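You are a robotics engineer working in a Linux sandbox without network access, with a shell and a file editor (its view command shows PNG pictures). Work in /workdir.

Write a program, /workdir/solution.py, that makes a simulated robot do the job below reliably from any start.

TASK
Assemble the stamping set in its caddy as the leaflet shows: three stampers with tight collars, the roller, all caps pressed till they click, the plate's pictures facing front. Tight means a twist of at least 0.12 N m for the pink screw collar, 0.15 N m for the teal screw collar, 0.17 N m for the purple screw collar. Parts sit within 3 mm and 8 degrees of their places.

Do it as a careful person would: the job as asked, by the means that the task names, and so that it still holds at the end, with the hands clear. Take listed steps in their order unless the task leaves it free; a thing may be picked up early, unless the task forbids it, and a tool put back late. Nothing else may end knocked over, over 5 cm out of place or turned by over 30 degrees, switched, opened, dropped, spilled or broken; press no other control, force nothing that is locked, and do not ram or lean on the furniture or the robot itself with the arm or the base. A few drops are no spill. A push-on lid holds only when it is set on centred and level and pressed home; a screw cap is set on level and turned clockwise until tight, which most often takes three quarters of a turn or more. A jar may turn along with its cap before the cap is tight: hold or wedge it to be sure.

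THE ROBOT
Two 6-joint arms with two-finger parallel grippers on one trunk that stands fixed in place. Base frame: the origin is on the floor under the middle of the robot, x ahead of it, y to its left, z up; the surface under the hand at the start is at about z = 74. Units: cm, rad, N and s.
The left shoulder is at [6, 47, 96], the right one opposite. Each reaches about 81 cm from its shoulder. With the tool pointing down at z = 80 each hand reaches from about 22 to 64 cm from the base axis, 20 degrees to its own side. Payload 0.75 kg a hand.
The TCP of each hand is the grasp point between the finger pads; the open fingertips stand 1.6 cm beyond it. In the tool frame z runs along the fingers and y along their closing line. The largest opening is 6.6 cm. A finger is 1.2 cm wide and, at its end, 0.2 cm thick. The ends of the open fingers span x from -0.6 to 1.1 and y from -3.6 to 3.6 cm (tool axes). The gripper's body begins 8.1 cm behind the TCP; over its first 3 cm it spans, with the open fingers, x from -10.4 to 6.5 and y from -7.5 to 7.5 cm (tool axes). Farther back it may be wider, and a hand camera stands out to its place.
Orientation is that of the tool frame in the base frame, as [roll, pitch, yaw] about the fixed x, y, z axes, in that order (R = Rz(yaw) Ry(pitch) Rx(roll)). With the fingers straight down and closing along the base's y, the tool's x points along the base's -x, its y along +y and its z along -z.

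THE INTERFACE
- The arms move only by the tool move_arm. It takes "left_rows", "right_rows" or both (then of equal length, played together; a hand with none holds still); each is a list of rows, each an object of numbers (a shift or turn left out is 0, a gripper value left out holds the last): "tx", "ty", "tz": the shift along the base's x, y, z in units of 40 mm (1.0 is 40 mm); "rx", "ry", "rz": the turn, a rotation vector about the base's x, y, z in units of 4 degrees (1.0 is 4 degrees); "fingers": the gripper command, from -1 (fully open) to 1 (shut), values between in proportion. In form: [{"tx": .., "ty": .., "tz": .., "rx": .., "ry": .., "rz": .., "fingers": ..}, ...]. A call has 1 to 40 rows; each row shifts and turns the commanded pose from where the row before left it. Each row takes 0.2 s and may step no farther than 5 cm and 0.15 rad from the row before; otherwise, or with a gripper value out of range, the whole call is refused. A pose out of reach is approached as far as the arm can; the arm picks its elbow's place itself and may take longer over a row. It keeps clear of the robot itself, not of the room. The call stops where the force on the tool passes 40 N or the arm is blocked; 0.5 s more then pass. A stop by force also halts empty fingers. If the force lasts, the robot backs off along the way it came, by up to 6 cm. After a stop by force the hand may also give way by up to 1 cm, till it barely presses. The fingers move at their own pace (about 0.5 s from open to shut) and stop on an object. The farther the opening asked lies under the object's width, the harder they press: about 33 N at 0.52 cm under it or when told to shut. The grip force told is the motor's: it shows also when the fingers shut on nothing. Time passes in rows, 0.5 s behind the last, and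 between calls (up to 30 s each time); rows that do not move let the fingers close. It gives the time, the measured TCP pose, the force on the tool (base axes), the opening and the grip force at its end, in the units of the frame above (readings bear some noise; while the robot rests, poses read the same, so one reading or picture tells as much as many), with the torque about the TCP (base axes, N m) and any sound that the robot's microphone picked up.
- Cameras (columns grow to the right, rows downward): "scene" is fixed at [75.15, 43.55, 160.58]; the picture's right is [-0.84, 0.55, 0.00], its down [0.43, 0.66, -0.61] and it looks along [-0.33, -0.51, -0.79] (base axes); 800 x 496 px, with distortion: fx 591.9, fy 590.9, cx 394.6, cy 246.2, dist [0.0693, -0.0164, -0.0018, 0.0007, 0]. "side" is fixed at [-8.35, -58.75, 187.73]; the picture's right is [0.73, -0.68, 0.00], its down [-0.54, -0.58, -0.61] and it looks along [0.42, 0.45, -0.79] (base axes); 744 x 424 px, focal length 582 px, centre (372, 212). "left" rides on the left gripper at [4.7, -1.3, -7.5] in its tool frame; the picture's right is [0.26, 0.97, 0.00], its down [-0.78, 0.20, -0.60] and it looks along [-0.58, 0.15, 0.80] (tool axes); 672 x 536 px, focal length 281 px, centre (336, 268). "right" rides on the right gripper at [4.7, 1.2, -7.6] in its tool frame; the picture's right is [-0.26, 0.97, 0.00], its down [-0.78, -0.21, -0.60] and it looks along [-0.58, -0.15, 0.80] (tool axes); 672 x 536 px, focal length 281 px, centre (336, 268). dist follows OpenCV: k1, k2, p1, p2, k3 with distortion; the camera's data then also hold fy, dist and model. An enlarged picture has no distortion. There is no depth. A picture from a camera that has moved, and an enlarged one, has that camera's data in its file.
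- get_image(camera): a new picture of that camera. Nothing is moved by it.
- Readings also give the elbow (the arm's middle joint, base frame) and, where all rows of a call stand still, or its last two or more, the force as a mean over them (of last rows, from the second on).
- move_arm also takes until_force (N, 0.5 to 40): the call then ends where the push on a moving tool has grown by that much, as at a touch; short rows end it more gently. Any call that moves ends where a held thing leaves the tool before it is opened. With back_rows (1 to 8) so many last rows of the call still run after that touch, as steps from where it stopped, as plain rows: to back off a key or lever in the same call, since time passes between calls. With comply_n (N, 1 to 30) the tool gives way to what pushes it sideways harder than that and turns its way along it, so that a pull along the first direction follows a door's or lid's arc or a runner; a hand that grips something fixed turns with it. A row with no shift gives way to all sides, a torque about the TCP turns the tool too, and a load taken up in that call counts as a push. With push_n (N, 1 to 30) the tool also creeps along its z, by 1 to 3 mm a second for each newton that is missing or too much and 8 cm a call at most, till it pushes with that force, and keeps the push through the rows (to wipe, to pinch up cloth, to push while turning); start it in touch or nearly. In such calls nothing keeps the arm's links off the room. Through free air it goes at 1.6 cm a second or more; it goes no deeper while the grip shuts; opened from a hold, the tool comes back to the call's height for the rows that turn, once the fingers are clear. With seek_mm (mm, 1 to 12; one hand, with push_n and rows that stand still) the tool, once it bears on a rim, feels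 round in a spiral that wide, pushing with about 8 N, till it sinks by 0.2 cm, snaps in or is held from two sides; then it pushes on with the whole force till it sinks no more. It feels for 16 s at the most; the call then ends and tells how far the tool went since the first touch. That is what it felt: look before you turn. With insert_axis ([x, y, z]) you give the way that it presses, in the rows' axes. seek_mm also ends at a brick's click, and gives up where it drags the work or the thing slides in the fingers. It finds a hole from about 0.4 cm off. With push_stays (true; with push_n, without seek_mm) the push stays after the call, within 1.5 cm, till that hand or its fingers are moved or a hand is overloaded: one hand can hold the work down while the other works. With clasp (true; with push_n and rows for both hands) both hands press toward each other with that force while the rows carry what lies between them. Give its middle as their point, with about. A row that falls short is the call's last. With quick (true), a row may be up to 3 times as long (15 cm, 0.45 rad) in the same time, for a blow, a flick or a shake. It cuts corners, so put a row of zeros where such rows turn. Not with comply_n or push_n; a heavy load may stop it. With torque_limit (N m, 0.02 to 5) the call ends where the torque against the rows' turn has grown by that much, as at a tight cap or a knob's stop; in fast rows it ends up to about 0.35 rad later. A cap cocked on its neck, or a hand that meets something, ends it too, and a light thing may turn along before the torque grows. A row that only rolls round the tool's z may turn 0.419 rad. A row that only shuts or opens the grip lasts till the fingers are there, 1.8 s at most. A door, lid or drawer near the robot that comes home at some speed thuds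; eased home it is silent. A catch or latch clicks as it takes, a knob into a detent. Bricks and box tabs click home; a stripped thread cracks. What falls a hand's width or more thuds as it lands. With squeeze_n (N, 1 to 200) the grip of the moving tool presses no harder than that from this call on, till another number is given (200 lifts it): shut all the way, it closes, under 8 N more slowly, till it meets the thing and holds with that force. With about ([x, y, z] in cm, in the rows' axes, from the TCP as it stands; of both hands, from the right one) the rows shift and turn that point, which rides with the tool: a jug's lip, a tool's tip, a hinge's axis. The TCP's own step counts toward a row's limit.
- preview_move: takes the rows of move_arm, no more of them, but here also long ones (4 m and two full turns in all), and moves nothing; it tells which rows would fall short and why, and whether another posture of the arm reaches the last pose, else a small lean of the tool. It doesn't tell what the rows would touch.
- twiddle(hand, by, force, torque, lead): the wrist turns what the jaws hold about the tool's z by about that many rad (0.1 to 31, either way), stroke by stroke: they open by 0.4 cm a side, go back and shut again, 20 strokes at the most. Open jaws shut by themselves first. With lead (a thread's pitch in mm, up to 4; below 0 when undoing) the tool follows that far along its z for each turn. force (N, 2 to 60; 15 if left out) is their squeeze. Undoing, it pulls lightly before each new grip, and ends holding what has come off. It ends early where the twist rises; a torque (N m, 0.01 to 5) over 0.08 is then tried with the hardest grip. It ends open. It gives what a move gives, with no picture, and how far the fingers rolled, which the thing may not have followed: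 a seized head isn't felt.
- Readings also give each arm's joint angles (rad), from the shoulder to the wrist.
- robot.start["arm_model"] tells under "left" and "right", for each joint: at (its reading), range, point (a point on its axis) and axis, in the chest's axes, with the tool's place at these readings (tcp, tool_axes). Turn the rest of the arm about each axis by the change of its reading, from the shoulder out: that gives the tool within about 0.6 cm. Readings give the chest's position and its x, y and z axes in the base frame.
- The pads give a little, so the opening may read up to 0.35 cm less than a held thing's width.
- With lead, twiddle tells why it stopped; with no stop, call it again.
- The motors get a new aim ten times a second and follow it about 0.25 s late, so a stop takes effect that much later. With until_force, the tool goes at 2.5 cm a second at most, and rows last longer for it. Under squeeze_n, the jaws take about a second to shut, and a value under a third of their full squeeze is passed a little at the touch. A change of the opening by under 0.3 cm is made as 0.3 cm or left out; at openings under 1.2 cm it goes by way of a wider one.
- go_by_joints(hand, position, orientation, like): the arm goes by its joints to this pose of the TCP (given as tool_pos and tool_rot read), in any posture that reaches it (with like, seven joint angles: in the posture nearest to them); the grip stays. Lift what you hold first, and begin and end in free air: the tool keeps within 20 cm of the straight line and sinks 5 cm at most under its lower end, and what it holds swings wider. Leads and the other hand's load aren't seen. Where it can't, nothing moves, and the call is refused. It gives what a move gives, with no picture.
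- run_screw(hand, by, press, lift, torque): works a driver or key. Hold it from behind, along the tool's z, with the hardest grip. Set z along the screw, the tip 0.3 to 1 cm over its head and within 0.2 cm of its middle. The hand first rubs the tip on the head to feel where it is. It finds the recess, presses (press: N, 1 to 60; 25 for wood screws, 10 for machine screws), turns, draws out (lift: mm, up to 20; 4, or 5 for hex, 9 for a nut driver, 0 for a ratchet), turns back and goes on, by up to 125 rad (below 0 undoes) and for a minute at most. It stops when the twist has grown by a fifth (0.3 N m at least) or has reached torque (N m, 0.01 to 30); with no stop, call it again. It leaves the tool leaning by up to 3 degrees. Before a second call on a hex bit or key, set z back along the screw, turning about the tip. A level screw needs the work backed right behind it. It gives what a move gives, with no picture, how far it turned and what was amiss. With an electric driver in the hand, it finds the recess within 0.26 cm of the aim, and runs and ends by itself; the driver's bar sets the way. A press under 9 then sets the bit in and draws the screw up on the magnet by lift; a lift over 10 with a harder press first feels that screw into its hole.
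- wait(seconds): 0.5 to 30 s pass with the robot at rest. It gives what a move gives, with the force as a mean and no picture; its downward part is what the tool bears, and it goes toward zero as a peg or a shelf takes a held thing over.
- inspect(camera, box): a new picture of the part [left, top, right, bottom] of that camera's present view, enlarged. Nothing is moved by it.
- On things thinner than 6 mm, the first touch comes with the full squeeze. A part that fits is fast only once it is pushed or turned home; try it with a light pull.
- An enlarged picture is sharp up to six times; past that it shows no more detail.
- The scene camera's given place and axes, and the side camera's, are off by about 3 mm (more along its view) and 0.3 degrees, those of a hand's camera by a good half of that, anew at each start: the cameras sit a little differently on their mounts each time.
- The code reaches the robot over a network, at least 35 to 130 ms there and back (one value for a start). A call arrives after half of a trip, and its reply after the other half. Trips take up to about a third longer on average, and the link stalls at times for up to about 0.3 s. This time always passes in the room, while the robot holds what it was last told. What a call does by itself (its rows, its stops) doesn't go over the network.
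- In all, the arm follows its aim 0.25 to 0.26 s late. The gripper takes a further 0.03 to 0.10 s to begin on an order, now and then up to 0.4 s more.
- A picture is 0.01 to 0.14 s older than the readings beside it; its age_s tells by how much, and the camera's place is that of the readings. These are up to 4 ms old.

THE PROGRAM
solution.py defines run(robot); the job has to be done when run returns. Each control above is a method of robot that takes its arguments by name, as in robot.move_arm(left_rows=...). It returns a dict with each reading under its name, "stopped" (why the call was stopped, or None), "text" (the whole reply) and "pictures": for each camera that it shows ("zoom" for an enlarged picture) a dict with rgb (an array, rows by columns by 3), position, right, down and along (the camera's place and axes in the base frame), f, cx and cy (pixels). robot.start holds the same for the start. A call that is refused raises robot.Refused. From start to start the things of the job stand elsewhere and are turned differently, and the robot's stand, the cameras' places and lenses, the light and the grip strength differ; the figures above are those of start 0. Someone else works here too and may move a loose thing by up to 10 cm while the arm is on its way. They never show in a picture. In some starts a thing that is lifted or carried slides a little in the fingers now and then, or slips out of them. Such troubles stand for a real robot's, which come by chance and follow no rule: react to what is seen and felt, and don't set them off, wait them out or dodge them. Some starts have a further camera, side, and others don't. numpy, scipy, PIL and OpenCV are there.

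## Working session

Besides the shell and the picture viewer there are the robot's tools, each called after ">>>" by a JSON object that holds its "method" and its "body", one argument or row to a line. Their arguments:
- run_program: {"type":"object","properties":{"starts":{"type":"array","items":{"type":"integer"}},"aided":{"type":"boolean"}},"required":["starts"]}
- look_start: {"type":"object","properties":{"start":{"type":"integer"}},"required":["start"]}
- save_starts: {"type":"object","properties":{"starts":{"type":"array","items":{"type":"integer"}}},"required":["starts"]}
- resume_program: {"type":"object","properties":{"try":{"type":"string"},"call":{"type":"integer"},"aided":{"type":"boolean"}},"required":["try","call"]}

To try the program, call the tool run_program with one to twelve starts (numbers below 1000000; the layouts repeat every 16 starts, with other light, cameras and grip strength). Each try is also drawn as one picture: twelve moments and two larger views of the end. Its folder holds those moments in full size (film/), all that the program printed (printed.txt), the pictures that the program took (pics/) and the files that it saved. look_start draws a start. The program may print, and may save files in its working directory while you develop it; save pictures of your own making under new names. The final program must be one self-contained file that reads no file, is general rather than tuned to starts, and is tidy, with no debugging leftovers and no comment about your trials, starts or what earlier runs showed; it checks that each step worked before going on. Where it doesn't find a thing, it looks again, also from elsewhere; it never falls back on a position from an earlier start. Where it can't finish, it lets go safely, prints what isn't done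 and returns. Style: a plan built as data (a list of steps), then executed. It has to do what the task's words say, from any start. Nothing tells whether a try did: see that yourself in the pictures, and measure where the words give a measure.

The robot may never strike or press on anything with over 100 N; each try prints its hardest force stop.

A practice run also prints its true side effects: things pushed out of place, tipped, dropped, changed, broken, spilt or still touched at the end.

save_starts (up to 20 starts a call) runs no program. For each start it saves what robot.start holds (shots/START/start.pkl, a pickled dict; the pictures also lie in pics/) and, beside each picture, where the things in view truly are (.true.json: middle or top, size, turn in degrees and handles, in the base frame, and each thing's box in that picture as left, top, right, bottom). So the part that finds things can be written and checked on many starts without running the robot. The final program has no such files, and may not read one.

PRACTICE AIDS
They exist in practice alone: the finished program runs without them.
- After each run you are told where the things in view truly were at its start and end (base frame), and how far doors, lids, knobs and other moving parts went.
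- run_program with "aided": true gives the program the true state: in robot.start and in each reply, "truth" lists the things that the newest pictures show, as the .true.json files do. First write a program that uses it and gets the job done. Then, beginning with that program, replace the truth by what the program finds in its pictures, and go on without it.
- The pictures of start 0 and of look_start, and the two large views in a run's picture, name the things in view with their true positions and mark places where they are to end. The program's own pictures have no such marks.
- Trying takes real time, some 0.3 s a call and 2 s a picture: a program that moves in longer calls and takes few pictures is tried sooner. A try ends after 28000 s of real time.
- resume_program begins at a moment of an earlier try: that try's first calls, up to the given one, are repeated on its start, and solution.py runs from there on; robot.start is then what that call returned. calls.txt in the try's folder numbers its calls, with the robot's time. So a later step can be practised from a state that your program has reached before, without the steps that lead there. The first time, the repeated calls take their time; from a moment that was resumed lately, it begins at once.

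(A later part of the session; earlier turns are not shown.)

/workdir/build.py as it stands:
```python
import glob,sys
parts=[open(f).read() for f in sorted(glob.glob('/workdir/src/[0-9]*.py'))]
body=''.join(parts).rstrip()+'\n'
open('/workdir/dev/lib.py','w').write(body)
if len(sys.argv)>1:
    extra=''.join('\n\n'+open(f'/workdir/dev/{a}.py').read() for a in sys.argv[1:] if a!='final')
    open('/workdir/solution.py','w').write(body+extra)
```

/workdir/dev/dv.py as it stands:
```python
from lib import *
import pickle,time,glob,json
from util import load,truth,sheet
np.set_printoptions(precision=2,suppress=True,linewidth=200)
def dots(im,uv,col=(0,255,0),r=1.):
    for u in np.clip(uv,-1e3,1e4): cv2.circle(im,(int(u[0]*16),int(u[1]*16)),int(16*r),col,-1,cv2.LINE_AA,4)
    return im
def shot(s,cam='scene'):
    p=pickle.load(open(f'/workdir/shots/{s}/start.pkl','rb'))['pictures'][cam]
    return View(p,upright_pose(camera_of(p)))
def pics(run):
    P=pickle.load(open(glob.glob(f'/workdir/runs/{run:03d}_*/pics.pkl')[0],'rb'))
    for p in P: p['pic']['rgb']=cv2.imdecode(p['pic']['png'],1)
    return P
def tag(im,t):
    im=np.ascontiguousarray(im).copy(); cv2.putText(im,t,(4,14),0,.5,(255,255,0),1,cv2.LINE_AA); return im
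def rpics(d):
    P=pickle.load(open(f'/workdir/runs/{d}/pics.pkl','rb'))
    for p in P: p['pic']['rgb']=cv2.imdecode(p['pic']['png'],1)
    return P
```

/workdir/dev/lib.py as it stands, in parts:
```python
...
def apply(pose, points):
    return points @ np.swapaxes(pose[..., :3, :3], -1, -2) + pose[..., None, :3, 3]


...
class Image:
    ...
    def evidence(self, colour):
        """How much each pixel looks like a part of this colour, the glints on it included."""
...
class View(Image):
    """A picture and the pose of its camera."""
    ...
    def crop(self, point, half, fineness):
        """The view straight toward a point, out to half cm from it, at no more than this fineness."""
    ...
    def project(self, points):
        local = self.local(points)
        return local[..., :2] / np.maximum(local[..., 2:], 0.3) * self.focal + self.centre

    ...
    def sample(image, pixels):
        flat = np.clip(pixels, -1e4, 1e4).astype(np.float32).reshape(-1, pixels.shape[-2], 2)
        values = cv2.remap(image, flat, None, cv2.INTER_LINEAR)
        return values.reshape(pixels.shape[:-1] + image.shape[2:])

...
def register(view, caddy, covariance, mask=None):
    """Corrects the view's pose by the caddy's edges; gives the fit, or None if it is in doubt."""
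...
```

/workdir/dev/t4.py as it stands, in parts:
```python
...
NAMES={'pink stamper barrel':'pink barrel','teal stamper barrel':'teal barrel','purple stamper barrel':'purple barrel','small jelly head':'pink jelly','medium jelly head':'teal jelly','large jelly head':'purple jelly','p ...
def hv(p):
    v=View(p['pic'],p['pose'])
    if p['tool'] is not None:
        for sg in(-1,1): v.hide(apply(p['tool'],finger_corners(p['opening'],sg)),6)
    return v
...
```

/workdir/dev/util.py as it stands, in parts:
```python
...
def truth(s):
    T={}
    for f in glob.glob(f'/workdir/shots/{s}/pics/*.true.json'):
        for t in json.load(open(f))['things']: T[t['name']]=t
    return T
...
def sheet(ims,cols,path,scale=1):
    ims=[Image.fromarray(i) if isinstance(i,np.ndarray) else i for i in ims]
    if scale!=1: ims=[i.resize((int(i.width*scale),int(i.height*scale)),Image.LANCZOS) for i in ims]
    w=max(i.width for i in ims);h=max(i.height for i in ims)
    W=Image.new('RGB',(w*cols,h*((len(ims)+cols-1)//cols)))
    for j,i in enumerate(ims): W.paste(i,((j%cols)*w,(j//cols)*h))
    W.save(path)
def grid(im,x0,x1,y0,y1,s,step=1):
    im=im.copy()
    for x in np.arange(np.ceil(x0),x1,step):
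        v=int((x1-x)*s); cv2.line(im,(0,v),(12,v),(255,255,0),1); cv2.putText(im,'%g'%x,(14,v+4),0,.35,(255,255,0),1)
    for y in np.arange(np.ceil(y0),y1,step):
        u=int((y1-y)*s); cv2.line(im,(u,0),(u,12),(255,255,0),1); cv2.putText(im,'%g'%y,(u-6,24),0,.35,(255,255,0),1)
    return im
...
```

```bash
cd /workdir && cat src/46_find.py src/50_hand.py && cat dev/t4.py
```

```text
# ---------------------------------------------------------------- finding parts

SURE_SCORE, LEAST_SCORE = 0.62, 0.42


@dataclass
class Sighting:
    pose: np.ndarray
    score: float


def fill(mask, view, points, value):
    corners = cv2.convexHull(np.clip(view.project(points), -1e3, 1e4).astype(np.float32))
    return cv2.fillConvexPoly(mask, np.round(corners * 16).astype(np.int32), value, cv2.LINE_8, 4)


def silhouette(view, shape, pose):
    """The pixels in which a part shows its colour."""
    mask = np.zeros_like(view.clear)
    for piece in shape.pieces:
        fill(mask, view, apply(pose, piece), 1)
    if shape.bore:
        ends = [fill(np.zeros_like(mask), view, apply(pose, ring(shape.bore, height)), 1) for height in (0.3, shape.height)]
        mask &= 1 - (ends[0] & ends[1])
    if shape.kind == 'plate' and apply(inv(pose), view.eye[None])[0, 0] < -0.1:
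        face = (shape.points[shape.points[:, 0] < 0] - shape.middle) * [1, 0.97, 0.97] + shape.middle
        fill(mask, view, apply(pose, face), 0)
    return mask


def template(view, shape, pose):
    """Weights that give the mean inside a part's silhouette less the mean just round it."""
    inside = silhouette(view, shape, pose)
    width = 2 * int(0.45 * view.fineness) + 1
    around = cv2.dilate(inside, cv2.getStructuringElement(cv2.MORPH_ELLIPSE, (width, width))) - inside
    return inside.astype(np.float32) / max(inside.sum(), 1) - around.astype(np.float32) / max(around.sum(), 1)


def overlap(view, shape, pose):
    """How well a part's colour fills its silhouette and ends there: 1 at best."""
    weights, evidence = template(view, shape, pose) * view.clear, view.evidence(shape.colour)
    inside, around = np.maximum(weights, 0), np.maximum(-weights, 0)
    return (inside * evidence).sum() / max(inside.sum(), 0.4) - (around * evidence).sum() / max(around.sum(), 0.4)


def slide_to_match(view, shape, pose, reach):
    """Slides a part level, by up to reach, to where its silhouette matches best."""
    weights = template(view, shape, pose)
    left, top, width, height = cv2.boundingRect((weights != 0).astype(np.uint8))
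    if not width:
        return Sighting(pose, -1.0)
    steps = int(reach * view.fineness)
    evidence = np.where(view.clear, view.evidence(shape.colour), np.float32(0.35))
    evidence = np.pad(evidence, steps)[top:top + height + 2 * steps, left:left + width + 2 * steps]
    scores = cv2.matchTemplate(evidence, weights[top:top + height, left:left + width], cv2.TM_CCORR)
    _, score, _, best = cv2.minMaxLoc(scores)
    middle = apply(pose, shape.middle[None])[0]
    return Sighting(shift(view.on_level(view.project(middle) + np.array(best) - steps, middle[2]) - middle) @ pose, score)


def polish(view, shape, pose, freedom, pivot):
    """Fits a pose to the silhouette alone; for the plate, which is too thin to show two edges."""
    def placed(amounts):
        return nudge(shift(pivot), freedom @ amounts) @ shift(-pivot) @ pose

    random, best, spread = np.random.default_rng(0), np.zeros(freedom.shape[1]), np.eye(freedom.shape[1])
    for _ in range(7):
        trials = np.r_[best[None], best + random.standard_normal((70, len(best))) @ spread.T]
        scores = np.array([overlap(view, shape, placed(amounts)) - 0.01 * amounts @ amounts for amounts in trials])
        elite = trials[np.argsort(-scores)[:10]]
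        best, spread = elite[0], np.linalg.cholesky(np.cov(elite.T) + 0.003 * np.eye(len(best)))
    return placed(best)


class Finder:
    """Measures the parts' poses in views of the scene."""

    def __init__(self, scene):
        self.scene = scene

    def window(self, view, part, point, half, fineness):
        """A crop about a point in which the known things in front of it are blanked."""
        crop = view.crop(point, half, fineness)
        distance = norm(point - view.eye)
        self.scene.cover(crop, [other for other in self.scene.standing([part]) if norm(other.middle - view.eye) < distance],
                         0.1, crop.clear)
        return crop

    def edges_in_scene(self, crop, part):
        """The edge model of a part, less what is sunk in the caddy and with due regard to things of its colour."""
        alike = np.ones_like(crop.clear)
        self.scene.cover(crop, [other for other in self.scene.standing([part]) if other.shape.colour == part.shape.colour],
                         0.1, alike)
        caddy, outline = self.scene.caddy, part_edges(part.shape)
        if part.shape.kind == 'barrel':
            socket = np.r_[SOCKETS[part.shape.colour], 0]
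            crop.hide(apply(caddy, socket + ring(SOCKET_SIZES[part.shape.colour] * 1.15, 0, 6, np.pi / 6)), 1, alike)

        def model(view, pose):
            edges = outline(view, pose)
            shown = (edges.points[:, 2] > caddy[2, 3] + 0.15) | (self.scene.inset(CADDY_BOX, edges.points) < 0)
            beside = view.sample(alike, view.project(edges.points) + 3 * edges.normals)
            style = np.where(beside, edges.style, CREASE)
            return Edges(edges.points[shown], edges.normals[shown], style[shown], edges.colour)
        return model

    def refine(self, crop, part, pose, freedom, reach, pivot=None):
        """Fits a part that may be off the pose by reach cm, and scores the fit."""
        shape = part.shape
        pivot = apply(pose, shape.middle[None])[0] if pivot is None else pivot
        if shape.kind == 'plate':
            pose = polish(crop, shape, pose, freedom, pivot)
            return Sighting(pose, overlap(crop, shape, pose) + 0.15)
        finest = max(2.0, 0.08 * crop.fineness)
        reaches = [r for r in reach * crop.fineness * 0.65 ** np.arange(6) if r > finest] + [finest] * 2
        fit = fit_edges([crop], self.edges_in_scene(crop, part), pose, freedom, reaches, pivot)
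        support = fit.support * min(1.0, fit.count / 25)
        return Sighting(fit.pose, 0.5 * support + 0.5 * overlap(crop, shape, fit.pose))

    def rest_freedom(self, part, pose):
        """How far a resting part may be off a pose; more where it may lean on the board's edge."""
        middle = apply(pose, part.shape.middle[None])[0]
        leaning = min(abs(self.scene.inset(box, middle)) for box in (BOARD_BOX, CADDY_BOX)) < part.shape.radius + 1
        lying = abs(pose[2, 2]) < 0.7
        tilt = 0.12 if leaning or part.shape.kind == 'plate' else 0.04 if lying else 0.015
        return np.diag([0.5, 0.5, 0.35 if leaning else 0.12, tilt, tilt, 0.04 if part.shape.kind == 'plate' else 0.25])

    def rests(self, shape, point):
        """The ways in which a part may rest at a point, in groups that look alike."""
        spot = self.scene.ground(point)
        for tilt in rad(shape.rests):
            period = shape.symmetry if abs(np.cos(tilt)) > 0.9 else 2 * np.pi
            yaws = np.arange(0, period - 0.01, rad(15)) if period else [0.0]
            yield [shape.resting(spot, tilt, yaw) for yaw in yaws]

    def identify(self, view, part, point, reach, thorough=False):
        """The best sighting of a loose part within reach of a point."""
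        shape = part.shape
        extent = np.hypot(shape.radius, shape.height / 2)
        coarse = self.window(view, part, point, extent + reach + 2.5, 14 if shape.kind == 'plate' else 9)
        starts = []
        for group in self.rests(shape, point):
            matches = sorted((slide_to_match(coarse, shape, pose, reach) for pose in group), key=lambda s: -s.score)
            starts += matches[:1] + [s for s in matches if s.pose[:3, 2] @ matches[0].pose[:3, 2] < -0.5][:1]
            starts += matches[1:4] if thorough and len(group) == 4 else []
        best = max(start.score for start in starts)
        sightings = [Sighting(None, 0.0)]
        for start in starts:
            if start.score > max(0.2, best - (0.25 if thorough else 0.12)):
                middle = apply(start.pose, shape.middle[None])[0]
                pose = shift(self.settle(view, middle, self.scene.ground(point)[2]) - middle) @ start.pose
                crop = self.window(view, part, apply(pose, shape.middle[None])[0], extent + 2.5, 24)
                pose = slide_to_match(crop, shape, pose, 0.6).pose
                sighting = self.refine(crop, part, pose, self.rest_freedom(part, pose), 0.45)
                sighting.score -= 0.0 if pose[2, 2] > 0.9 else 0.02 if pose[2, 2] > -0.9 else 0.04
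                sightings.append(sighting)
        return max(sightings, key=lambda s: s.score)

    def settle(self, view, middle, assumed):
        """Moves a point along its ray, if the ground under it is not at the assumed height."""
        for drop in (CADDY_HEIGHT, CADDY_HEIGHT + BOARD_HEIGHT, 0.0):
            height = self.scene.caddy[2, 3] - drop
            moved = view.on_level(view.project(middle), middle[2] + height - assumed)
            if abs(self.scene.ground(moved)[2] - height) < 0.01:
                return moved
        return middle

    def seeds(self, view, colour):
        """Spots on and about the board where something of this colour may be."""
        scene, fineness = self.scene, 5
        free = view.clear.copy()
        scene.cover(view, scene.standing(), 0.3, free)
        if colour == 'pale':
            for box in (CADDY_BOX, PLATE_HOLDER, HANDLE_BLOCK):
                scene.cover_box(view, scene.fixture(box), 0.2, free)
        for colour_in_socket, socket in SOCKETS.items():
            view.hide(apply(scene.caddy, np.r_[socket, 0] + ring(1.2 * SOCKET_SIZES[colour_in_socket], 0)), 1, free)
        if scene.leaflet is not None:
            scene.cover_box(view, scene.leaflet_box(), -0.3, free)
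        x, y = np.meshgrid(np.arange(-28, 26, 1 / fineness), np.arange(-47, 47, 1 / fineness), indexing='ij')
        spots = apply(scene.caddy, np.dstack([x, y, np.full_like(x, BOARD_TOP + 1.2)]))
        pixels = view.project(spots)
        rgb = cv2.GaussianBlur(view.rgb, (0, 0), max(0.3, 0.4 * view.scale(scene.caddy[:3, 3]) / fineness))
        inside = (pixels.clip(0, np.array(rgb.shape[1::-1]) - 1.0))
        usable = view.sample(free, pixels) * (view.local(spots)[..., 2] > 2) * (spots[..., 0] > ROBOT_BENCH[1][0])
        evidence = Image(view.sample(rgb, inside), fineness).evidence(colour) * usable
        blobs = cv2.GaussianBlur(evidence, (0, 0), 0.8 * fineness) - cv2.GaussianBlur(evidence, (0, 0), 3 * fineness)
        peaks = (blobs == cv2.dilate(blobs, np.ones((5 * fineness, 5 * fineness)))) & (blobs > (0.05 if colour == 'blue' else 0.14))
        return spots[peaks][np.argsort(-blobs[peaks])][:8]

    def search(self, views, parts):
        """Looks for lost parts in the views and notes those that it finds."""
        for colour in (*HUES, 'pale'):
            wanted = [part for part in parts if part.shape.colour == colour and part.pose is None]
            things = []
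            for view in views if wanted else []:
                for seed in self.seeds(view, colour):
                    for part in wanted:
                        sighting = self.identify(view, part, seed, 1.5 + 0.35 * part.shape.height)
                        if sighting.score > LEAST_SCORE:
                            things.append((part, sighting))
            self.share_out(things)

    @staticmethod
    def share_out(things):
        """Gives each part one of its sightings at most, no two in one place, for the highest total score."""
        choices = {}
        for part, sighting in sorted(things, key=lambda thing: -thing[1].score):
            middle = apply(sighting.pose, part.shape.middle[None])[0]
            options = choices.setdefault(part, [])
            if len(options) < 5 and all(norm(middle - other) > 1.5 for _, other in options):
                options.append((sighting, middle))

        def total(pick):
            chosen = [(part, *option) for part, option in zip(choices, pick) if option]
            for (a, seen_a, at_a), (b, seen_b, at_b) in itertools.combinations(chosen, 2):
                if min(shape_distance(a.shape, seen_a.pose, at_b), shape_distance(b.shape, seen_b.pose, at_a)) < 0.8:
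                    return -1.0
            return sum(sighting.score - LEAST_SCORE for _, sighting, _ in chosen)

        best = max(itertools.product(*(options + [None] for options in choices.values())), key=total)
        for part, option in zip(choices, best):
            if option:
                part.pose, part.score = option[0].pose, option[0].score


# ---------------------------------------------------------------- a hand

FULL_OPENING = 6.6
PAD = np.array([0.45, 0.0, 0.9])
# Sections of a finger in the tool frame: z, x from and to, inner and outer face beyond half the opening.
FINGER = ((1.5, -0.15, 1.05, 0.0, 0.25), (-5.5, -2.2, 3.1, 0.5, 2.7), (-8.1, -2.2, 3.1, 0.5, 2.7))
JOINT_STIFFNESS = np.array([150.0, 330.0, 220.0, 40.0, 85.0, 12.0])
ROW_KEYS = ('tx', 'ty', 'tz', 'rx', 'ry', 'rz')


def finger_corners(opening, side):
    return np.array([(x, side * (opening / 2 + y), z) for z, *sizes in FINGER for x in sizes[:2] for y in sizes[2:]])


class Link:
    """The robot and its latest readings."""

    def __init__(self, robot):
        self.robot, self.reading = robot, robot.start

    def call(self, control, **arguments):
        try:
            reply = getattr(self.robot, control)(**arguments)
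        except self.robot.Refused as refusal:
            raise Trouble(f'{control} was refused: {refusal}') from refusal
        if 'left_tool_pos' in reply:
            self.reading = reply
        return reply

    def picture(self, camera, box=None):
        if box is None:
            return self.call('get_image', camera=camera)['pictures'][camera]
        return self.call('inspect', camera=camera, box=[int(round(v)) for v in box])['pictures']['zoom']


class Hand:
    """Moves one arm. Poses are true ones: the arm model stands between them and the readings."""

    def __init__(self, link, name):
        self.link, self.name = link, name
        start = link.reading
        shoulder = np.add(start['arm_model'][name]['point'][1], start['chest position'])
        picture = start['pictures'][name] if name in start['pictures'] else link.picture(name)
        self.model = ArmModel(shoulder, inv(self.read_pose) @ upright_pose(camera_of(picture)))
        self.aim = self.q
        self.lag = np.array([0.0, 0.005, 0.008, 0.0, 0.0, 0.0])
        self.fix = np.eye(4)
        self.load = None

    def reading(self, key):
        return np.array(self.link.reading[f'{self.name}_{key}'], float)

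    @property
    def read_pose(self):
        return make_pose(self.reading('tool_pos'), Rotation.from_euler('xyz', self.reading('tool_rot')).as_matrix())

    @property
    def q(self):
        return self.model.joints_as_read(self.read_pose)

    @property
    def pose(self):
        return self.fix @ self.model.tool(self.q)

    @property
    def opening(self):
        return float(self.reading('width'))

    def solve(self, pose):
        return self.model.solve(inv(self.fix) @ pose)

    def rows(self, path, speed, spin):
        """Aims that follow a path of joint angles in even steps."""
        corners = np.array([self.aim, *path])
        fine = np.concatenate([np.linspace(a, b, int(np.abs(b - a).max() / 0.01) + 2)[1:]
                               for a, b in zip(corners, corners[1:])])
        fine = np.r_[corners[:1], fine]
        steps = twist_to(chain(fine[:-1])[2], chain(fine[1:])[2])
        effort = np.max([norm(steps[:, :3], axis=1) / speed, norm(steps[:, 3:], axis=1) / spin,
                         np.abs(np.diff(fine, axis=0)).max(1) / 0.2], 0)
        run = np.r_[0, np.cumsum(effort + 1e-9)]
        places = np.linspace(0, run[-1], int(np.ceil(run[-1])) + 1)[1:]
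        return list(np.array([np.interp(places, run, angles) for angles in fine.T]).T)

    def play(self, aims, opening=None, **options):
        """Sends one row for each aim, and gives the last reply."""
        for first in range(0, len(aims), 40):
            batch = np.array([self.aim, *aims[first:first + 40]])
            steps = twist_to(chain(batch[:-1])[2], chain(batch[1:])[2]) / np.r_[[4.0] * 3, [rad(4.0)] * 3]
            rows = [dict(zip(ROW_KEYS, map(float, step))) for step in steps]
            if opening is not None:
                rows[0]['fingers'] = float(np.clip(1 - 2 * opening / FULL_OPENING, -1, 1))
            reply = self.link.call('move_arm', **{self.name + '_rows': rows}, **options)
            self.aim = batch[-1]
            if reply['stopped']:
                self.aim = self.q - self.lag
                break
        return reply

    def follow(self, path, speed=3.5, spin=0.13, **options):
        aims = self.rows(path, speed, spin)
        return self.play(aims + aims[-1:], **options)

    def line(self, start, goal):
        """Joint angles along the straight way between two poses, less the arm's lag."""
        twist = twist_to(start, goal)
        count = int(max(norm(twist[:3]) / 1.0, norm(twist[3:]) / 0.08)) + 1
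        angles = self.solve(nudge(start, np.linspace(0, 1, count + 1)[1:, None] * twist))
        return list(np.clip(angles, JOINT_LOW - 0.06, JOINT_HIGH + 0.06) - self.lag)

    def glide(self, goal, speed=1.5, **options):
        return self.follow(self.line(self.pose, goal), speed, **options)

    def set_fingers(self, opening, **options):
        return self.play([self.aim] * 2, opening, **options)

    def anchor(self):
        """Makes the robot's commanded pose the one that this program takes it to be."""
        pose = self.model.as_read(self.aim)
        self.link.call('go_by_joints', hand=self.name, position=pose[:3, 3].tolist(),
                       orientation=Rotation.from_matrix(pose[:3, :3]).as_euler('xyz').tolist(),
                       like=self.reading('joint angles').tolist())

    def land(self, goal, point=PAD, tolerance=0.06, tries=4):
        """Comes down on a pose till the point of the tool is there; gives what is left of the error.

        The joints stick, so each try backs off and comes from the same side.
        """
        for attempt in range(tries):
            target = self.solve(goal)
            above = self.solve(shift(2.5 * Z) @ goal) if within_limits(self.solve(shift(2.5 * Z) @ goal)) else target
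            above = above - [0.008, 0.012 + 0.04 * (above is target), 0.0, 0.012, 0.0, 0.012]
            aims = self.rows([above - self.lag], 2.5, 0.1) + [above - self.lag]
            self.play(aims + list(np.linspace(above, target, 5)[[1, 2, 3, 4, 4]] - self.lag))
            error = (apply(self.pose, point[None]) - apply(goal, point[None]))[0]
            self.lag = self.lag + (self.q - target) * (1.0 if attempt == 0 else 0.7)
            if norm(error[:2]) < tolerance and abs(error[2]) < 2 * tolerance:
                break
        return error


from dv import *
import sys
NAMES={'pink stamper barrel':'pink barrel','teal stamper barrel':'teal barrel','purple stamper barrel':'purple barrel','small jelly head':'pink jelly','medium jelly head':'teal jelly','large jelly head':'purple jelly','pink screw collar':'pink collar','teal screw collar':'teal collar','purple screw collar':'purple collar','pink dust cap':'pink cap','teal dust cap':'teal cap','purple dust cap':'purple cap','roller handle':'handle','refill roll':'roll','yellow end cap':'end cap','winter picture plate':'plate'}
def hv(p):
    v=View(p['pic'],p['pose'])
    if p['tool'] is not None:
        for sg in(-1,1): v.hide(apply(p['tool'],finger_corners(p['opening'],sg)),6)
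    return v
def report(sc,tr,lim=.9):
    out=[];S=[]
    for n,p in sc.parts.items():
        t=tr[n]
        if p.pose is None: out.append(f'{n} LOST'); continue
        e=norm(p.middle-t['centre']); tl=np.degrees(np.arccos(np.clip(p.pose[2,2],-1,1))); S.append(p.score)
        if e>lim or abs(tl-t['tilt'])>12 or t['tilt']>30 or p.score<.6: out.append('%s e%.1f tilt %.0f/%d az %.0f/%.0f s%.2f'%(n,e,tl,t['tilt'],np.degrees(heading(p.pose[:3,2])),wrap(t['yaw']-90,180),p.score))
    print('   median score %.2f;'%np.median(S),'; '.join(out))
if __name__=='__main__':
  for s in (21,25,26,31):
    P=rpics(f'020_start{s}'); cad=P[0]['caddy']; tr=P[-1]['truth']; t=time.time()
    H=[hv(p) for p in P if p['tag']=='cal']; lf=find_leaflet(H,cad); print(s,'leaflet',lf is not None and (lf[:2,3],np.degrees(heading(lf[:3,0])).round(1)),'%.1fs'%(time.time()-t))
    for cam in sys.argv[1:]:
        sc=Scene(cad); sc.leaflet=lf; t=time.time()
        if cam=='hand': V=[hv(p) for p in P if p['tag'] in('wide','cal')]
        else:
            f=[p for p in P if p['tag']==cam]
            if not f: continue
            v=View(f[0]['pic'],f[0]['pose']); register(v,cad,np.diag(np.r_[[.4]*3,[.006]*3]**2)); V=[View(p['pic'],v.pose) for p in P if p['tag']==cam+' tile']
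        Finder(sc).search(V,list(sc.parts.values())); print('  ',cam,'%.1fs'%(time.time()-t),end=''); report(sc,tr)
```

```bash
cd /workdir && sed -i 's|return inside.astype(np.float32) / max(inside.sum(), 1) - around.astype(np.float32) / max(around.sum(), 1)|return (inside / max(inside.sum(), 1) - around / max(around.sum(), 1)).astype(np.float32)|' src/46_find.py && python build.py && cd dev && cat dv.py m10.py rig.py && time python t4.py scene side
```

```text
from lib import *
import pickle,time,glob,json
from util import load,truth,sheet
np.set_printoptions(precision=2,suppress=True,linewidth=200)
def dots(im,uv,col=(0,255,0),r=1.):
    for u in np.clip(uv,-1e3,1e4): cv2.circle(im,(int(u[0]*16),int(u[1]*16)),int(16*r),col,-1,cv2.LINE_AA,4)
    return im
def shot(s,cam='scene'):
    p=pickle.load(open(f'/workdir/shots/{s}/start.pkl','rb'))['pictures'][cam]
    return View(p,upright_pose(camera_of(p)))
def pics(run):
    P=pickle.load(open(glob.glob(f'/workdir/runs/{run:03d}_*/pics.pkl')[0],'rb'))
    for p in P: p['pic']['rgb']=cv2.imdecode(p['pic']['png'],1)
    return P
def tag(im,t):
    im=np.ascontiguousarray(im).copy(); cv2.putText(im,t,(4,14),0,.5,(255,255,0),1,cv2.LINE_AA); return im
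def rpics(d):
    P=pickle.load(open(f'/workdir/runs/{d}/pics.pkl','rb'))
    for p in P: p['pic']['rgb']=cv2.imdecode(p['pic']['png'],1)
    return P
def run(robot):
    s=Rig(robot); L,R=s.hands['left'],s.hands['right']; fr=[]; c=s.caddy[:3,3]
    s.park(R); s.park(L)
    for cam in ('scene','side'):
        if cam not in robot.start['pictures']: continue
        pic=s.link.picture(cam); v=View(pic,upright_pose(camera_of(pic))); s.keep(pic,v.pose,cam)
        for x in (-17,6):
            for y in (-26,0,26):
                u=v.project(np.array([c+[x+a,y+b,z] for a in(-14,14) for b in(-16,16) for z in(-3.2,2)])); H,W=pic['rgb'].shape[:2]
                box=np.r_[np.maximum(u.min(0),0),np.minimum(u.max(0),[W,H])]
                if (box[2:]-box[:2]).min()>20: s.keep(s.link.picture(cam,box),v.pose,cam+' tile')
    rng=np.random.default_rng(1)
    for h in (L,R):
        sg=1 if h.name=='left' else -1
        for i,(d,t,r,daz) in enumerate((((-12,10,20),10,0,0),((-6,6,14),25,-40*sg,10*sg),((-8,12,13),10,50*sg,0),((-2,2,13),35,0,-20*sg),((-8,16,13),0,-80*sg,0),((-10,0,13),20,40*sg,0),
             ((-8,22,24),15,-30*sg,0),((2,24,22),35,0,0),((-16,24,22),0,60*sg,0),((-16,2,24),10,0,0))):
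            T=s.at(h,c+np.array(d)*[1,sg,1],t,r,daz)
            if not within_limits(h.solve(T)): continue
            s.go(h,T,0.03); s.look(h,'cal' if i<6 else 'wide')
            if i in(1,2,3,6,8):
                a=h.aim.copy(); sgn=rng.choice([-1,1],6)
                for k in (1,-1,1):
                    b=a+k*sgn*.035; h.play([(h.aim+b)/2,b,b]); fr.append((h.name,i,k*sgn,h.aim.copy(),h.q.copy(),h.reading('joint angles')[READ_JOINTS]))
        s.park(h)
    pickle.dump(fr,open('fr.pkl','wb')); s.save('survey')
import pickle, time
np.set_printoptions(precision=2, suppress=True, linewidth=200)
NAMES={'pink stamper barrel':'pink barrel','teal stamper barrel':'teal barrel','purple stamper barrel':'purple barrel','small jelly head':'pink jelly','medium jelly head':'teal jelly','large jelly head':'purple jelly','pink screw collar':'pink collar','teal screw collar':'teal collar','purple screw collar':'purple collar','pink dust cap':'pink cap','teal dust cap':'teal cap','purple dust cap':'purple cap','roller handle':'handle','refill roll':'roll','yellow end cap':'end cap','winter picture plate':'plate'}
LOG=open('log.txt','w')
def say(*a): print(*a,file=LOG,flush=True)
class Rig:
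    def __init__(s,robot,state=None):
        s.link=Link(robot); s.pics=[]
        if state:
            hs,s.caddy=pickle.load(open(state,'rb')); s.hands={}
            for n,(a,b) in hs.items():
                h=s.hands[n]=Hand.__new__(Hand); h.__dict__.update(a); h.link=s.link; h.model=ArmModel.__new__(ArmModel); h.model.__dict__.update(b)
        else:
            s.hands={h:Hand(s.link,h) for h in('left','right')}
            p=robot.start['pictures']['scene']; c=find_caddy(View(p,upright_pose(camera_of(p))))
            s.caddy=shift(np.r_[np.round((c[:2,3]-[53.5,-2])/5)*5+[53.5,-2],77.2])
            for h in s.hands.values(): h.anchor()
        s.n=0 if state else 2; call=s.link.call
        def counted(c,**k):
            s.n+=1; r=call(c,**k)
            t=[l for l in r.get('text','').split('\n') if not l.startswith(('left_','right_','time','chest','truth','stop')) and 'joints allow' not in l]
            if r.get('stopped') or (t and c not in('get_image','inspect')): say('   #%d'%s.n,c,'stopped:',r.get('stopped'),'|',' / '.join(t)[:400])
            if 'truth' in r: s.tr.update({NAMES.get(t['name'],t['name']):t for t in r['truth']})
            return r
        s.tr={NAMES.get(t['name'],t['name']):t for t in robot.start.get('truth',[])}; s.link.call=counted
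    def save(s,tag):
        pickle.dump(({n:({k:v for k,v in h.__dict__.items() if k not in('link','model')},h.model.__dict__) for n,h in s.hands.items()},s.caddy),open(f'state_{tag}.pkl','wb'))
        pickle.dump(s.pics,open('pics.pkl','wb')); say('SAVED',tag,'at call',s.n)
    def T(s,name,show=True):
        t=s.tr[name]
        if show: say('  truth',name,t['centre'],'yaw',t['yaw'],'tilt',t['tilt'],t['foot_top_z'])
        return shift(np.array(t['centre'])-SHAPES[name].middle)@turn(Z,rad(t['yaw']+30*('barrel' in name)+90*(name=='plate')))
    def look(s,h,tag=''):
        pic=s.link.picture(h.name); q=h.q; pose,cov=h.model.predict(q); v=View(pic,pose)
        tool=h.model.tool(q)
        for sg in(-1,1): v.hide(apply(tool,finger_corners(h.opening,sg)),6)
        f=register(v,s.caddy,cov)
        if f: h.model.learn(q,v.pose,f.information); h.fix=v.pose@inv(h.model.predict(q)[0])
        e=twist_to(pose,v.pose)
        if not f or norm(e[:3])>.2: say('look',h.name,tag,f and '%.2f %d'%(f.support,f.count),e[:3],np.degrees(e[3:]))
        s.keep(pic,v.pose,tag,h); return v
    def keep(s,pic,pose,tag,h=None):
        d={k:v for k,v in pic.items() if k!='rgb'}; d['png']=cv2.imencode('.png',pic['rgb'])[1]
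        s.pics.append(dict(pic=d,pose=pose,tag=tag,tool=h and h.pose,opening=h and h.opening,truth=dict(s.tr),caddy=s.caddy))
    def zoom(s,p,tag,size=14,cam='scene'):
        if not hasattr(s,'cams'): s.cams={}
        if cam not in s.cams: s.cams[cam]=s.link.picture(cam)
        pic=s.cams[cam]; v=View(pic,upright_pose(camera_of(pic))); u=v.project(np.array(p,float)); r=max(size*v.scale(np.array(p))/2,42)
        pic=s.link.picture(cam,[u[0]-r*1.6,u[1]-r,u[0]+r*1.6,u[1]+r]); s.keep(pic,v.pose,tag)
    def go(s,h,T,lift=0.12):
        h.fix=np.eye(4); q=h.solve(T); assert within_limits(q),q
        up=np.array([0,-lift,0,0,lift*.7,0]); h.follow([np.clip(h.aim+up,JOINT_LOW,JOINT_HIGH),np.clip(q+up,JOINT_LOW,JOINT_HIGH),q-h.lag])
    def az(s,h,p): return heading(np.array(p)-h.model.shoulder)
    def at(s,h,p,tilt,roll=0,daz=0): return shift(np.array(p,float))@tool_frame(s.az(h,p)+rad(daz),rad(tilt),rad(roll))@shift(-PAD)
    def park(s,h):
        sg=1 if h.name=='left' else -1; s.go(h,s.at(h,(24,sg*27,102),0),0.05)
    def calibrate(s,h):
        sg=1 if h.name=='left' else -1
        for d,t,r,daz in(((-9,8,15),15,0,0),((-6,6,10),25,-40*sg,10*sg),((-6,10,9),10,50*sg,0),((-2,2,10),35,0,-20*sg),((-8,16,10),0,-80*sg,0),((-10,0,10),20,40*sg,0)):
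            T=s.at(h,s.caddy[:3,3]+np.array(d)*[1,sg,1],t,r,daz)
            if within_limits(h.solve(T)): s.go(h,T,0.05); s.look(h,'cal')
        say(h.name,'cal',np.degrees(h.model.calibration[:6]),h.model.calibration[12:15],h.model.calibration[18:])
    def st(s,h,tag=''):
        T=h.pose; say('  ',tag,'pad',apply(T,PAD[None])[0],'F',h.reading('contact_force'),'M',h.reading('moment'),'w %.2f'%h.opening,'g',h.reading('grip_force'),'q-aim',((h.q-h.aim)*1e3).round())
    def pick(s,h,name,height,tilt,goal,hg=None,squeeze=200,roll=0,width=None):
        say('PICK',name,'call',s.n); hg=hg or h; sh=SHAPES[name]; s.link.picture('scene'); B=s.T(name)
        az=s.az(h,goal[:3,3]); G=shift(height*Z)@tool_frame(az,rad(tilt),rad(roll))@shift(-PAD); d=wrap(s.az(h,B[:3,3])-az-heading(B[:3,0]))
        if sh.symmetry: d=np.round(d/sh.symmetry)*sh.symmetry
        d=next(d+k*np.pi/3 for k in(0,1,-1,2,-2) if within_limits(h.solve(B@turn(Z,d+k*np.pi/3)@G@shift(np.array([0,-6.,0])[:,None]*Z))).all())
        K=turn(Z,d); w=width or sh.grips[0].width
        h.set_fingers(min(6.6,w+2)); s.go(h,B@K@G@shift(-6*Z),.15); s.look(h,'pre '+name); h.glide(B@K@G@shift(-1.5*Z)); h.land(B@K@G,tries=2,tolerance=.1); s.look(h,'at '+name)
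        h.set_fingers(0,squeeze_n=squeeze); s.st(h,'closed'); s.look(h,'closed '+name); B2=s.T(name); H=inv(h.pose)@make_pose(B2[:3,3],(B@K)[:3,:3])
        h.glide(shift(5*Z)@h.pose); s.look(h,'lifted '+name); s.T(name); say('  expect',apply(h.pose@H,sh.middle[None])[0],'w',h.opening); return H
    def over(s,h,name,H,goal):
        sh=SHAPES[name]; s.go(h,shift(2*Z)@goal@inv(H),.17); s.look(h,'hover '+name); B=s.T(name); e=apply(B,sh.middle[None])[0]-apply(h.pose@H,sh.middle[None])[0]; say('  diff',e)
        H[:]=inv(h.pose)@shift(e)@h.pose@H
        say('  land',h.land(shift(.3*Z)@goal@inv(H),H[:3,3])); s.look(h,'low '+name); s.T(name)
    def down(s,h,name,H,goal,steps):
        for k in steps:
            h.play([h.solve(shift(-k*Z)@goal@inv(H))-h.lag]*3); say('   cmd %.2f foot'%-k,(h.pose@H)[:3,3]-goal[:3,3],'F',h.reading('contact_force'))
        s.look(h,'down '+name); s.T(name)
    def push(s,h,name,H,goal,forces):
        q=h.q
        for F in forces:
            J=jacobian(q); h.play([q-h.lag+J[:3].T@(-F*Z)/100/JOINT_STIFFNESS]*3); say('   push %.0f foot'%F,(h.pose@H)[:3,3]-goal[:3,3],'F',h.reading('contact_force'))
            if h.link.reading['stopped']: break
        s.look(h,'pushed '+name); s.T(name); h.follow([h.q-h.lag])
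    def release(s,h,name):
        h.follow([h.q-h.lag]); h.set_fingers(min(6.6,h.opening+1.4),squeeze_n=200); p=h.pose; h.glide(p@shift(-5*Z)); s.look(h,'after '+name); B=s.T(name); s.zoom(B[:3,3],'after '+name,10,'side'); s.save(name.replace(' ','_')); return B
    def seek(s,h,name,H,goal,push=6,mm=4,rows=2):
        r=h.play([h.aim]*rows,push_n=push,seek_mm=mm,insert_axis=[0,0,-1]); t0=r['time']
        say('   seek: foot',(h.pose@H)[:3,3]-goal[:3,3],'F',h.reading('contact_force'),'t',t0); s.look(h,'sought '+name); s.T(name)
    def resync(s,h):
        h.aim=h.q-h.lag; h.anchor()
    def stroke(s,h,name,centre,az,tilt,height,half,squeeze,width,pitch=.25,push=0,grip=True,steps=1):
        def P(a,dz=0): return shift(centre+(height+dz)*Z)@tool_frame(az+a,rad(tilt))@shift(-PAD)
        if grip:
            e=h.land(P(half),tries=2,tolerance=.12); say('   land',e); h.set_fingers(0,squeeze_n=squeeze); s.st(h,'grip')
        A=np.linspace(half,-half,steps*12+1); T0=h.pose
        for k in range(steps):
            path=[]
            for a in A[12*k+1:12*k+13]:
                q=h.solve(shift(centre+(a-half)*pitch/6.28*Z)@turn(Z,a-half)@shift(-centre)@T0); path.append(q-h.lag+jacobian(q)[:3].T@(-push*Z)/100/JOINT_STIFFNESS)
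            r=h.follow(path,2.0,.1); s.st(h,'turn'); say('       Mz %.3f'%(h.reading('moment')@h.pose[:3,2]),'yaw %.1f'%np.degrees(twist_to(T0,h.pose)[5]))
            if r['stopped']: break
        s.link.picture(h.name); s.T(name); s.T(name.split()[0]+' barrel')
        h.follow([h.q-h.lag]); h.set_fingers(width+1.2,squeeze_n=200)
        h.follow([h.solve(P(a,1.0))-h.lag for a in A[::-1]],3,.13)
21 leaflet (array([59.86, -6.28]), np.float64(-3.5)) 1.2s
   scene 23.6s   median score 0.83; pink barrel e0.2 tilt 87/87 az 23/22 s0.88; teal barrel e0.2 tilt 90/87 az 171/0 s0.77; handle e0.2 tilt 79/80 az -2/21 s0.63
   side 17.5s   median score 0.89; pink barrel e0.1 tilt 88/87 az 21/22 s0.92; pink jelly e50.9 tilt 97/0 az -169/6 s0.64; teal barrel e0.1 tilt 87/87 az -6/0 s0.93; teal jelly e72.2 tilt 99/0 az 175/-68 s0.64; purple jelly e12.5 tilt 99/0 az -152/-56 s0.58; handle e0.1 tilt 81/80 az -3/21 s0.88; plate LOST
25 leaflet (array([66.6 ,  0.87]), np.float64(-1.0)) 1.0s
   scene 18.5s   median score 0.91; purple barrel e1.2 tilt 85/15 az 128/82 s0.46; handle e0.1 tilt 80/80 az -89/81 s0.92
   side 17.6s   median score 0.92; teal jelly e63.9 tilt 98/0 az -87/17 s0.56; purple barrel e0.6 tilt 1/15 az 167/82 s0.62; handle e0.1 tilt 80/80 az -89/81 s0.93; plate LOST
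26 leaflet (array([61.39, -3.15]), np.float64(-7.9)) 0.9s
   scene 19.4s   median score 0.83; pink jelly e55.4 tilt 178/0 az 2/-49 s0.62; teal barrel e0.2 tilt 85/87 az -10/-21 s0.70; purple barrel e0.1 tilt 86/87 az 97/-87 s0.72; roll e42.3 tilt 90/0 az -0/16 s0.51
   side 15.7s   median score 0.91; pink jelly e0.3 tilt 180/0 az -128/-49 s0.91; teal barrel e0.0 tilt 87/87 az -16/-21 s0.81; teal jelly e0.3 tilt 180/0 az -28/-66 s0.75; purple barrel LOST; purple jelly e0.3 tilt 180/0 az -93/-81 s0.94; plate LOST
31 leaflet (array([ 67.76, -10.21]), np.float64(-3.1)) 0.9s
   scene 22.1s   median score 0.87; teal jelly e14.8 tilt 99/99 az -10/-87 s0.60; purple jelly e56.2 tilt 97/0 az -102/59 s0.57
   side 18.6s   median score 0.88; teal jelly e3.3 tilt 99/99 az 135/-87 s0.56; teal collar LOST
real	2m38.339s
user	2m38.704s
sys	0m1.306s
```

```bash
cd /workdir/dev && cat util.py shp.py | head -60 && cat > t5.py <<'EOF'
from t4 import *
def views(P,cam):
    cad=P[0]['caddy']
    if cam=='hand': return [hv(p) for p in P if p['tag'] in('wide','cal')]
    f=[p for p in P if p['tag']==cam]
    if not f: return []
    v=View(f[0]['pic'],f[0]['pose']); register(v,cad,np.diag(np.r_[[.4]*3,[.006]*3]**2)); return [View(p['pic'],v.pose) for p in P if p['tag']==cam+' tile']
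if __name__=='__main__':
    ims=[]
    for s in (21,25,26,31):
        P=rpics(f'020_start{s}'); tr=P[-1]['truth']
        for cam in('scene','side'):
            V=views(P,cam)
            for n in('pink jelly','teal jelly','purple jelly','roll'):
                c=np.array(tr[n]['centre']); v=max(V,key=lambda v:v.crop(c,4,8).clear.sum())
                cr=v.crop(c,4,22); a=cv2.resize(cr.rgb,(176,176)); b=cv2.resize((cr.evidence('pale')*255).astype(np.uint8),(88,88))
                a=tag(a,f'{s} {cam} {n}'); a[-60:,-60:]=cv2.resize(b,(60,60))[...,None]; ims.append(a)
    im=np.vstack([np.hstack(ims[i:i+8]) for i in range(0,len(ims),8)]); cv2.imwrite('../tmp/a.png',im[...,::-1])
EOF
python t5.py
```

```text
import json, numpy as np, cv2, pickle, glob
from PIL import Image
def load(path):
    path=path.replace('.png','').replace('.json','')
    c=json.load(open(path+'.json'))
    for k in ('position','right','down','along','dist'):
        if k in c: c[k]=np.array(c[k],float)
    c['rgb']=np.array(Image.open(path+'.png').convert('RGB'))
    return c
def Rc(c): return np.array([c['right'],c['down'],c['along']]).T
def K(c): return np.array([[c['f'],0,c['cx']],[0,c.get('fy',c['f']),c['cy']],[0,0,1.]])
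def ray(c,uv):
    uv=np.array(uv,float).reshape(-1,1,2)
    n=cv2.undistortPoints(uv,K(c),c.get('dist',np.zeros(5))).reshape(-1,2)
    return np.c_[n,np.ones(len(n))]@Rc(c).T
def onz(c,uv,z):
    d=ray(c,uv); t=(z-c['position'][2])/d[:,2]
    return c['position']+d*t[:,None]
def proj(c,P):
    P=(np.array(P,float).reshape(-1,3)-c['position'])@Rc(c)
    return cv2.projectPoints(P,np.zeros(3),np.zeros(3),K(c),c.get('dist',np.zeros(5)))[0].reshape(-1,2)
def truth(s):
    T={}
    for f in glob.glob(f'/workdir/shots/{s}/pics/*.true.json'):
        for t in json.load(open(f))['things']: T[t['name']]=t
    return T
def ortho(c,z,x0,x1,y0,y1,s):
    # picture: up = +x, left = +y
    xs=x1-(np.arange(int((x1-x0)*s))+.5)/s; ys=y1-(np.arange(int((y1-y0)*s))+.5)/s
    X,Y=np.meshgrid(xs,ys,indexing='ij')
    uv=proj(c,np.c_[X.ravel(),Y.ravel(),np.full(X.size,z)]).reshape(X.shape+(2,)).astype(np.float32)
    return cv2.remap(c['rgb'],uv[...,0],uv[...,1],cv2.INTER_CUBIC)
def sheet(ims,cols,path,scale=1):
    ims=[Image.fromarray(i) if isinstance(i,np.ndarray) else i for i in ims]
    if scale!=1: ims=[i.resize((int(i.width*scale),int(i.height*scale)),Image.LANCZOS) for i in ims]
    w=max(i.width for i in ims);h=max(i.height for i in ims)
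    W=Image.new('RGB',(w*cols,h*((len(ims)+cols-1)//cols)))
    for j,i in enumerate(ims): W.paste(i,((j%cols)*w,(j//cols)*h))
    W.save(path)
def grid(im,x0,x1,y0,y1,s,step=1):
    im=im.copy()
    for x in np.arange(np.ceil(x0),x1,step):
        v=int((x1-x)*s); cv2.line(im,(0,v),(12,v),(255,255,0),1); cv2.putText(im,'%g'%x,(14,v+4),0,.35,(255,255,0),1)
    for y in np.arange(np.ceil(y0),y1,step):
        u=int((y1-y)*s); cv2.line(im,(u,0),(u,12),(255,255,0),1); cv2.putText(im,'%g'%y,(u-6,24),0,.35,(255,255,0),1)
    return im
def plot(series,w=520,h=260,title=''):
    im=np.full((h,w,3),255,np.uint8); cols=[(0,0,0),(220,0,0),(0,150,0),(0,0,220),(200,120,0),(160,0,160),(0,160,160)]
    al=np.concatenate([np.ravel(s) for s in series]); lo,hi=al.min(),al.max()+1e-9
    for t in np.linspace(lo,hi,5):
        y=int(h-10-(t-lo)/(hi-lo)*(h-30)); cv2.line(im,(40,y),(w,y),(225,225,225)); cv2.putText(im,'%.1f'%t,(0,y+3),0,.35,(0,0,0))
    for s,c in zip(series,cols):
        P=np.c_[45+np.arange(len(s))*(w-55)/max(len(s)-1,1),h-10-(np.array(s)-lo)/(hi-lo)*(h-30)].astype(int)
        cv2.polylines(im,[P],False,c,1,cv2.LINE_AA)
        for p in P: cv2.circle(im,tuple(int(v) for v in p),2,c,-1)
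    cv2.putText(im,title,(50,12),0,.45,(0,0,0)); return im
from dv import *
import lib
from scipy.optimize import least_squares
NAMES={'pink stamper barrel':'pink barrel','teal stamper barrel':'teal barrel','purple stamper barrel':'purple barrel','small jelly head':'pink jelly','medium jelly head':'teal jelly','large jelly head':'purple jelly','pink screw collar':'pink collar','teal screw collar':'teal collar','purple screw collar':'purple collar','pink dust cap':'pink cap','teal dust cap':'teal cap','purple dust cap':'purple cap','roller handle':'handle','refill roll':'roll','yellow end cap':'end cap','winter picture plate':'plate'}
```

View /workdir/tmp/a.png

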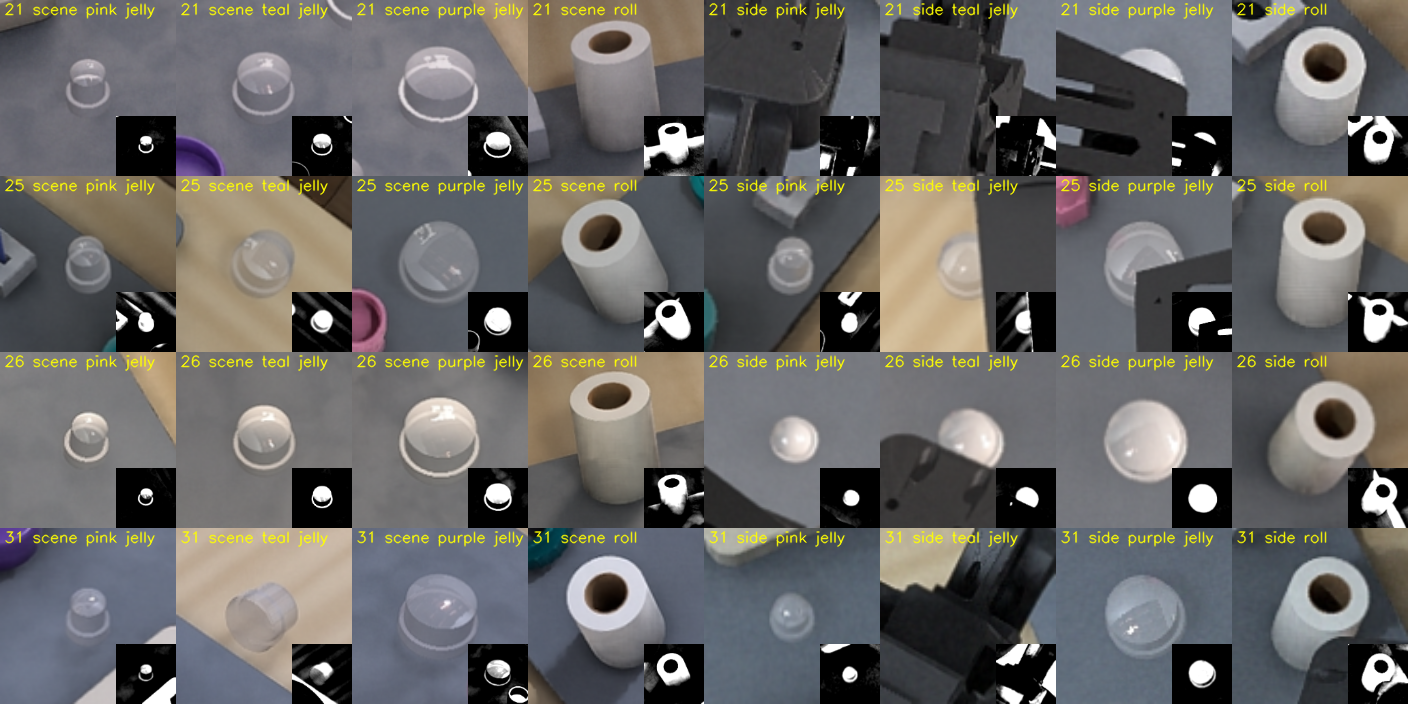

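```bash
cd /workdir/dev && cat > t6.py <<'EOF'
from t4 import *
ims=[]
for s in (21,25,26,31):
    P=rpics(f'020_start{s}')
    for cam in('scene','side'):
        p=[p for p in P if p['tag']==cam][0]; ims.append(tag(cv2.resize(p['pic']['rgb'],(600,360)),f"{s} {cam} {p['pose'][:3,3].round()}"))
sheet(ims[:6],2,'../tmp/a.png')
print([ (t['name'],t.get('centre'),t.get('size')) for t in truth(5).values() if t['name'] not in NAMES])
EOF
python t6.py
```

```text
[]
```

View /workdir/tmp/a.png

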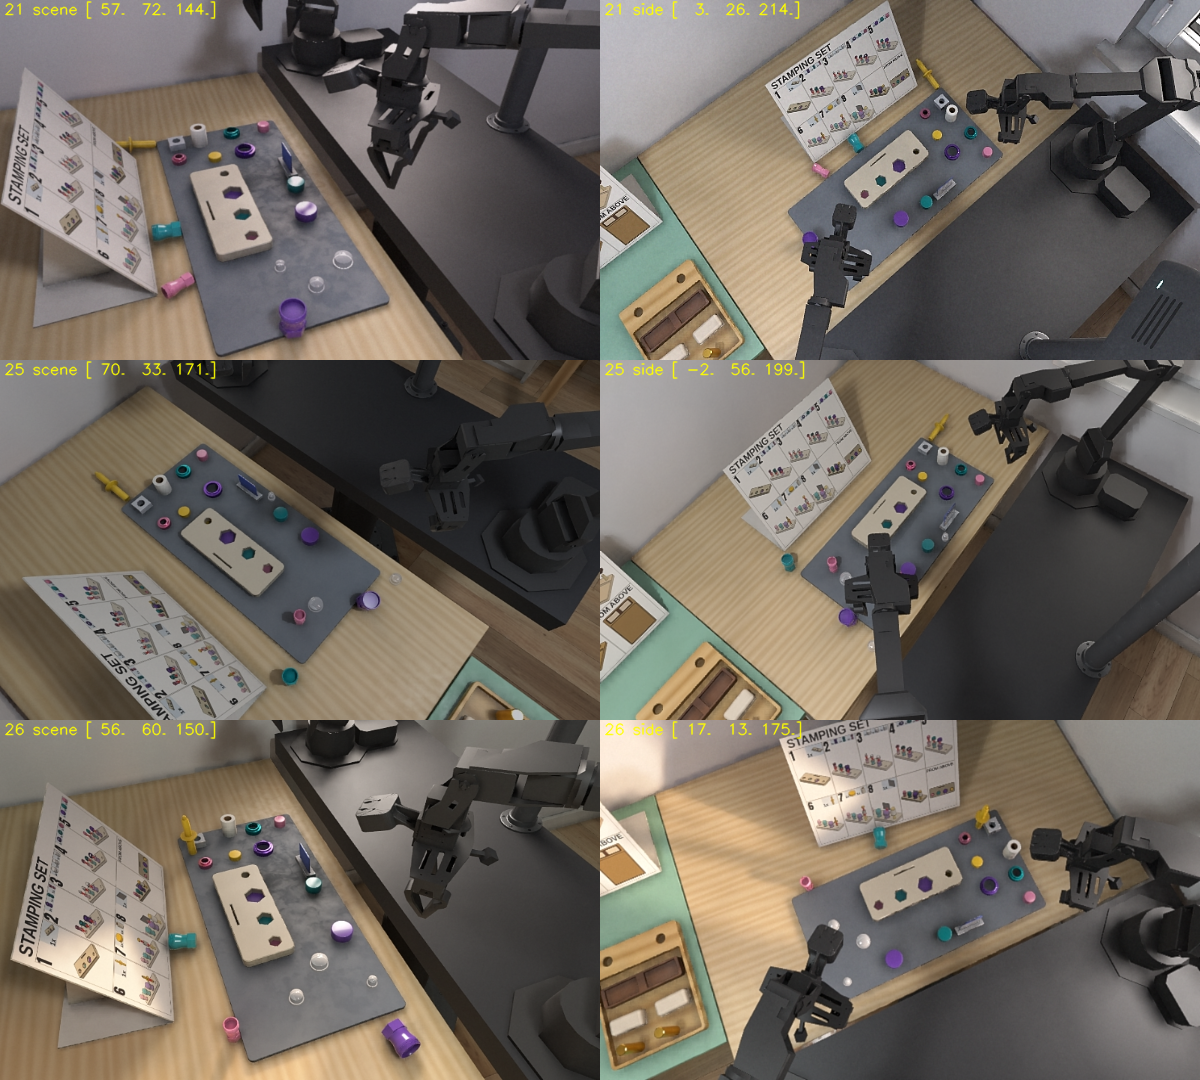

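```bash
cd /workdir/dev && cat > t6.py <<'EOF'
from t4 import *
from util import grid
ims=[]
for s in (25,26):
    P=rpics(f'020_start{s}'); cad=P[0]['caddy']
    p=[p for p in P if p['tag']=='side'][0]; v=View(p['pic'],p['pose']); k=5
    x,y=np.meshgrid(45-np.arange(0,95,1/k),85-np.arange(0,140,1/k),indexing='ij')
    im=v.sample(v.rgb,v.project(apply(cad,np.dstack([x,y,x*0-3.2])))); ims.append(grid(im,-50,45,-55,85,k,10))
sheet(ims,2,'../tmp/a.png')
EOF
python t6.py
```

```text
(no output)
```

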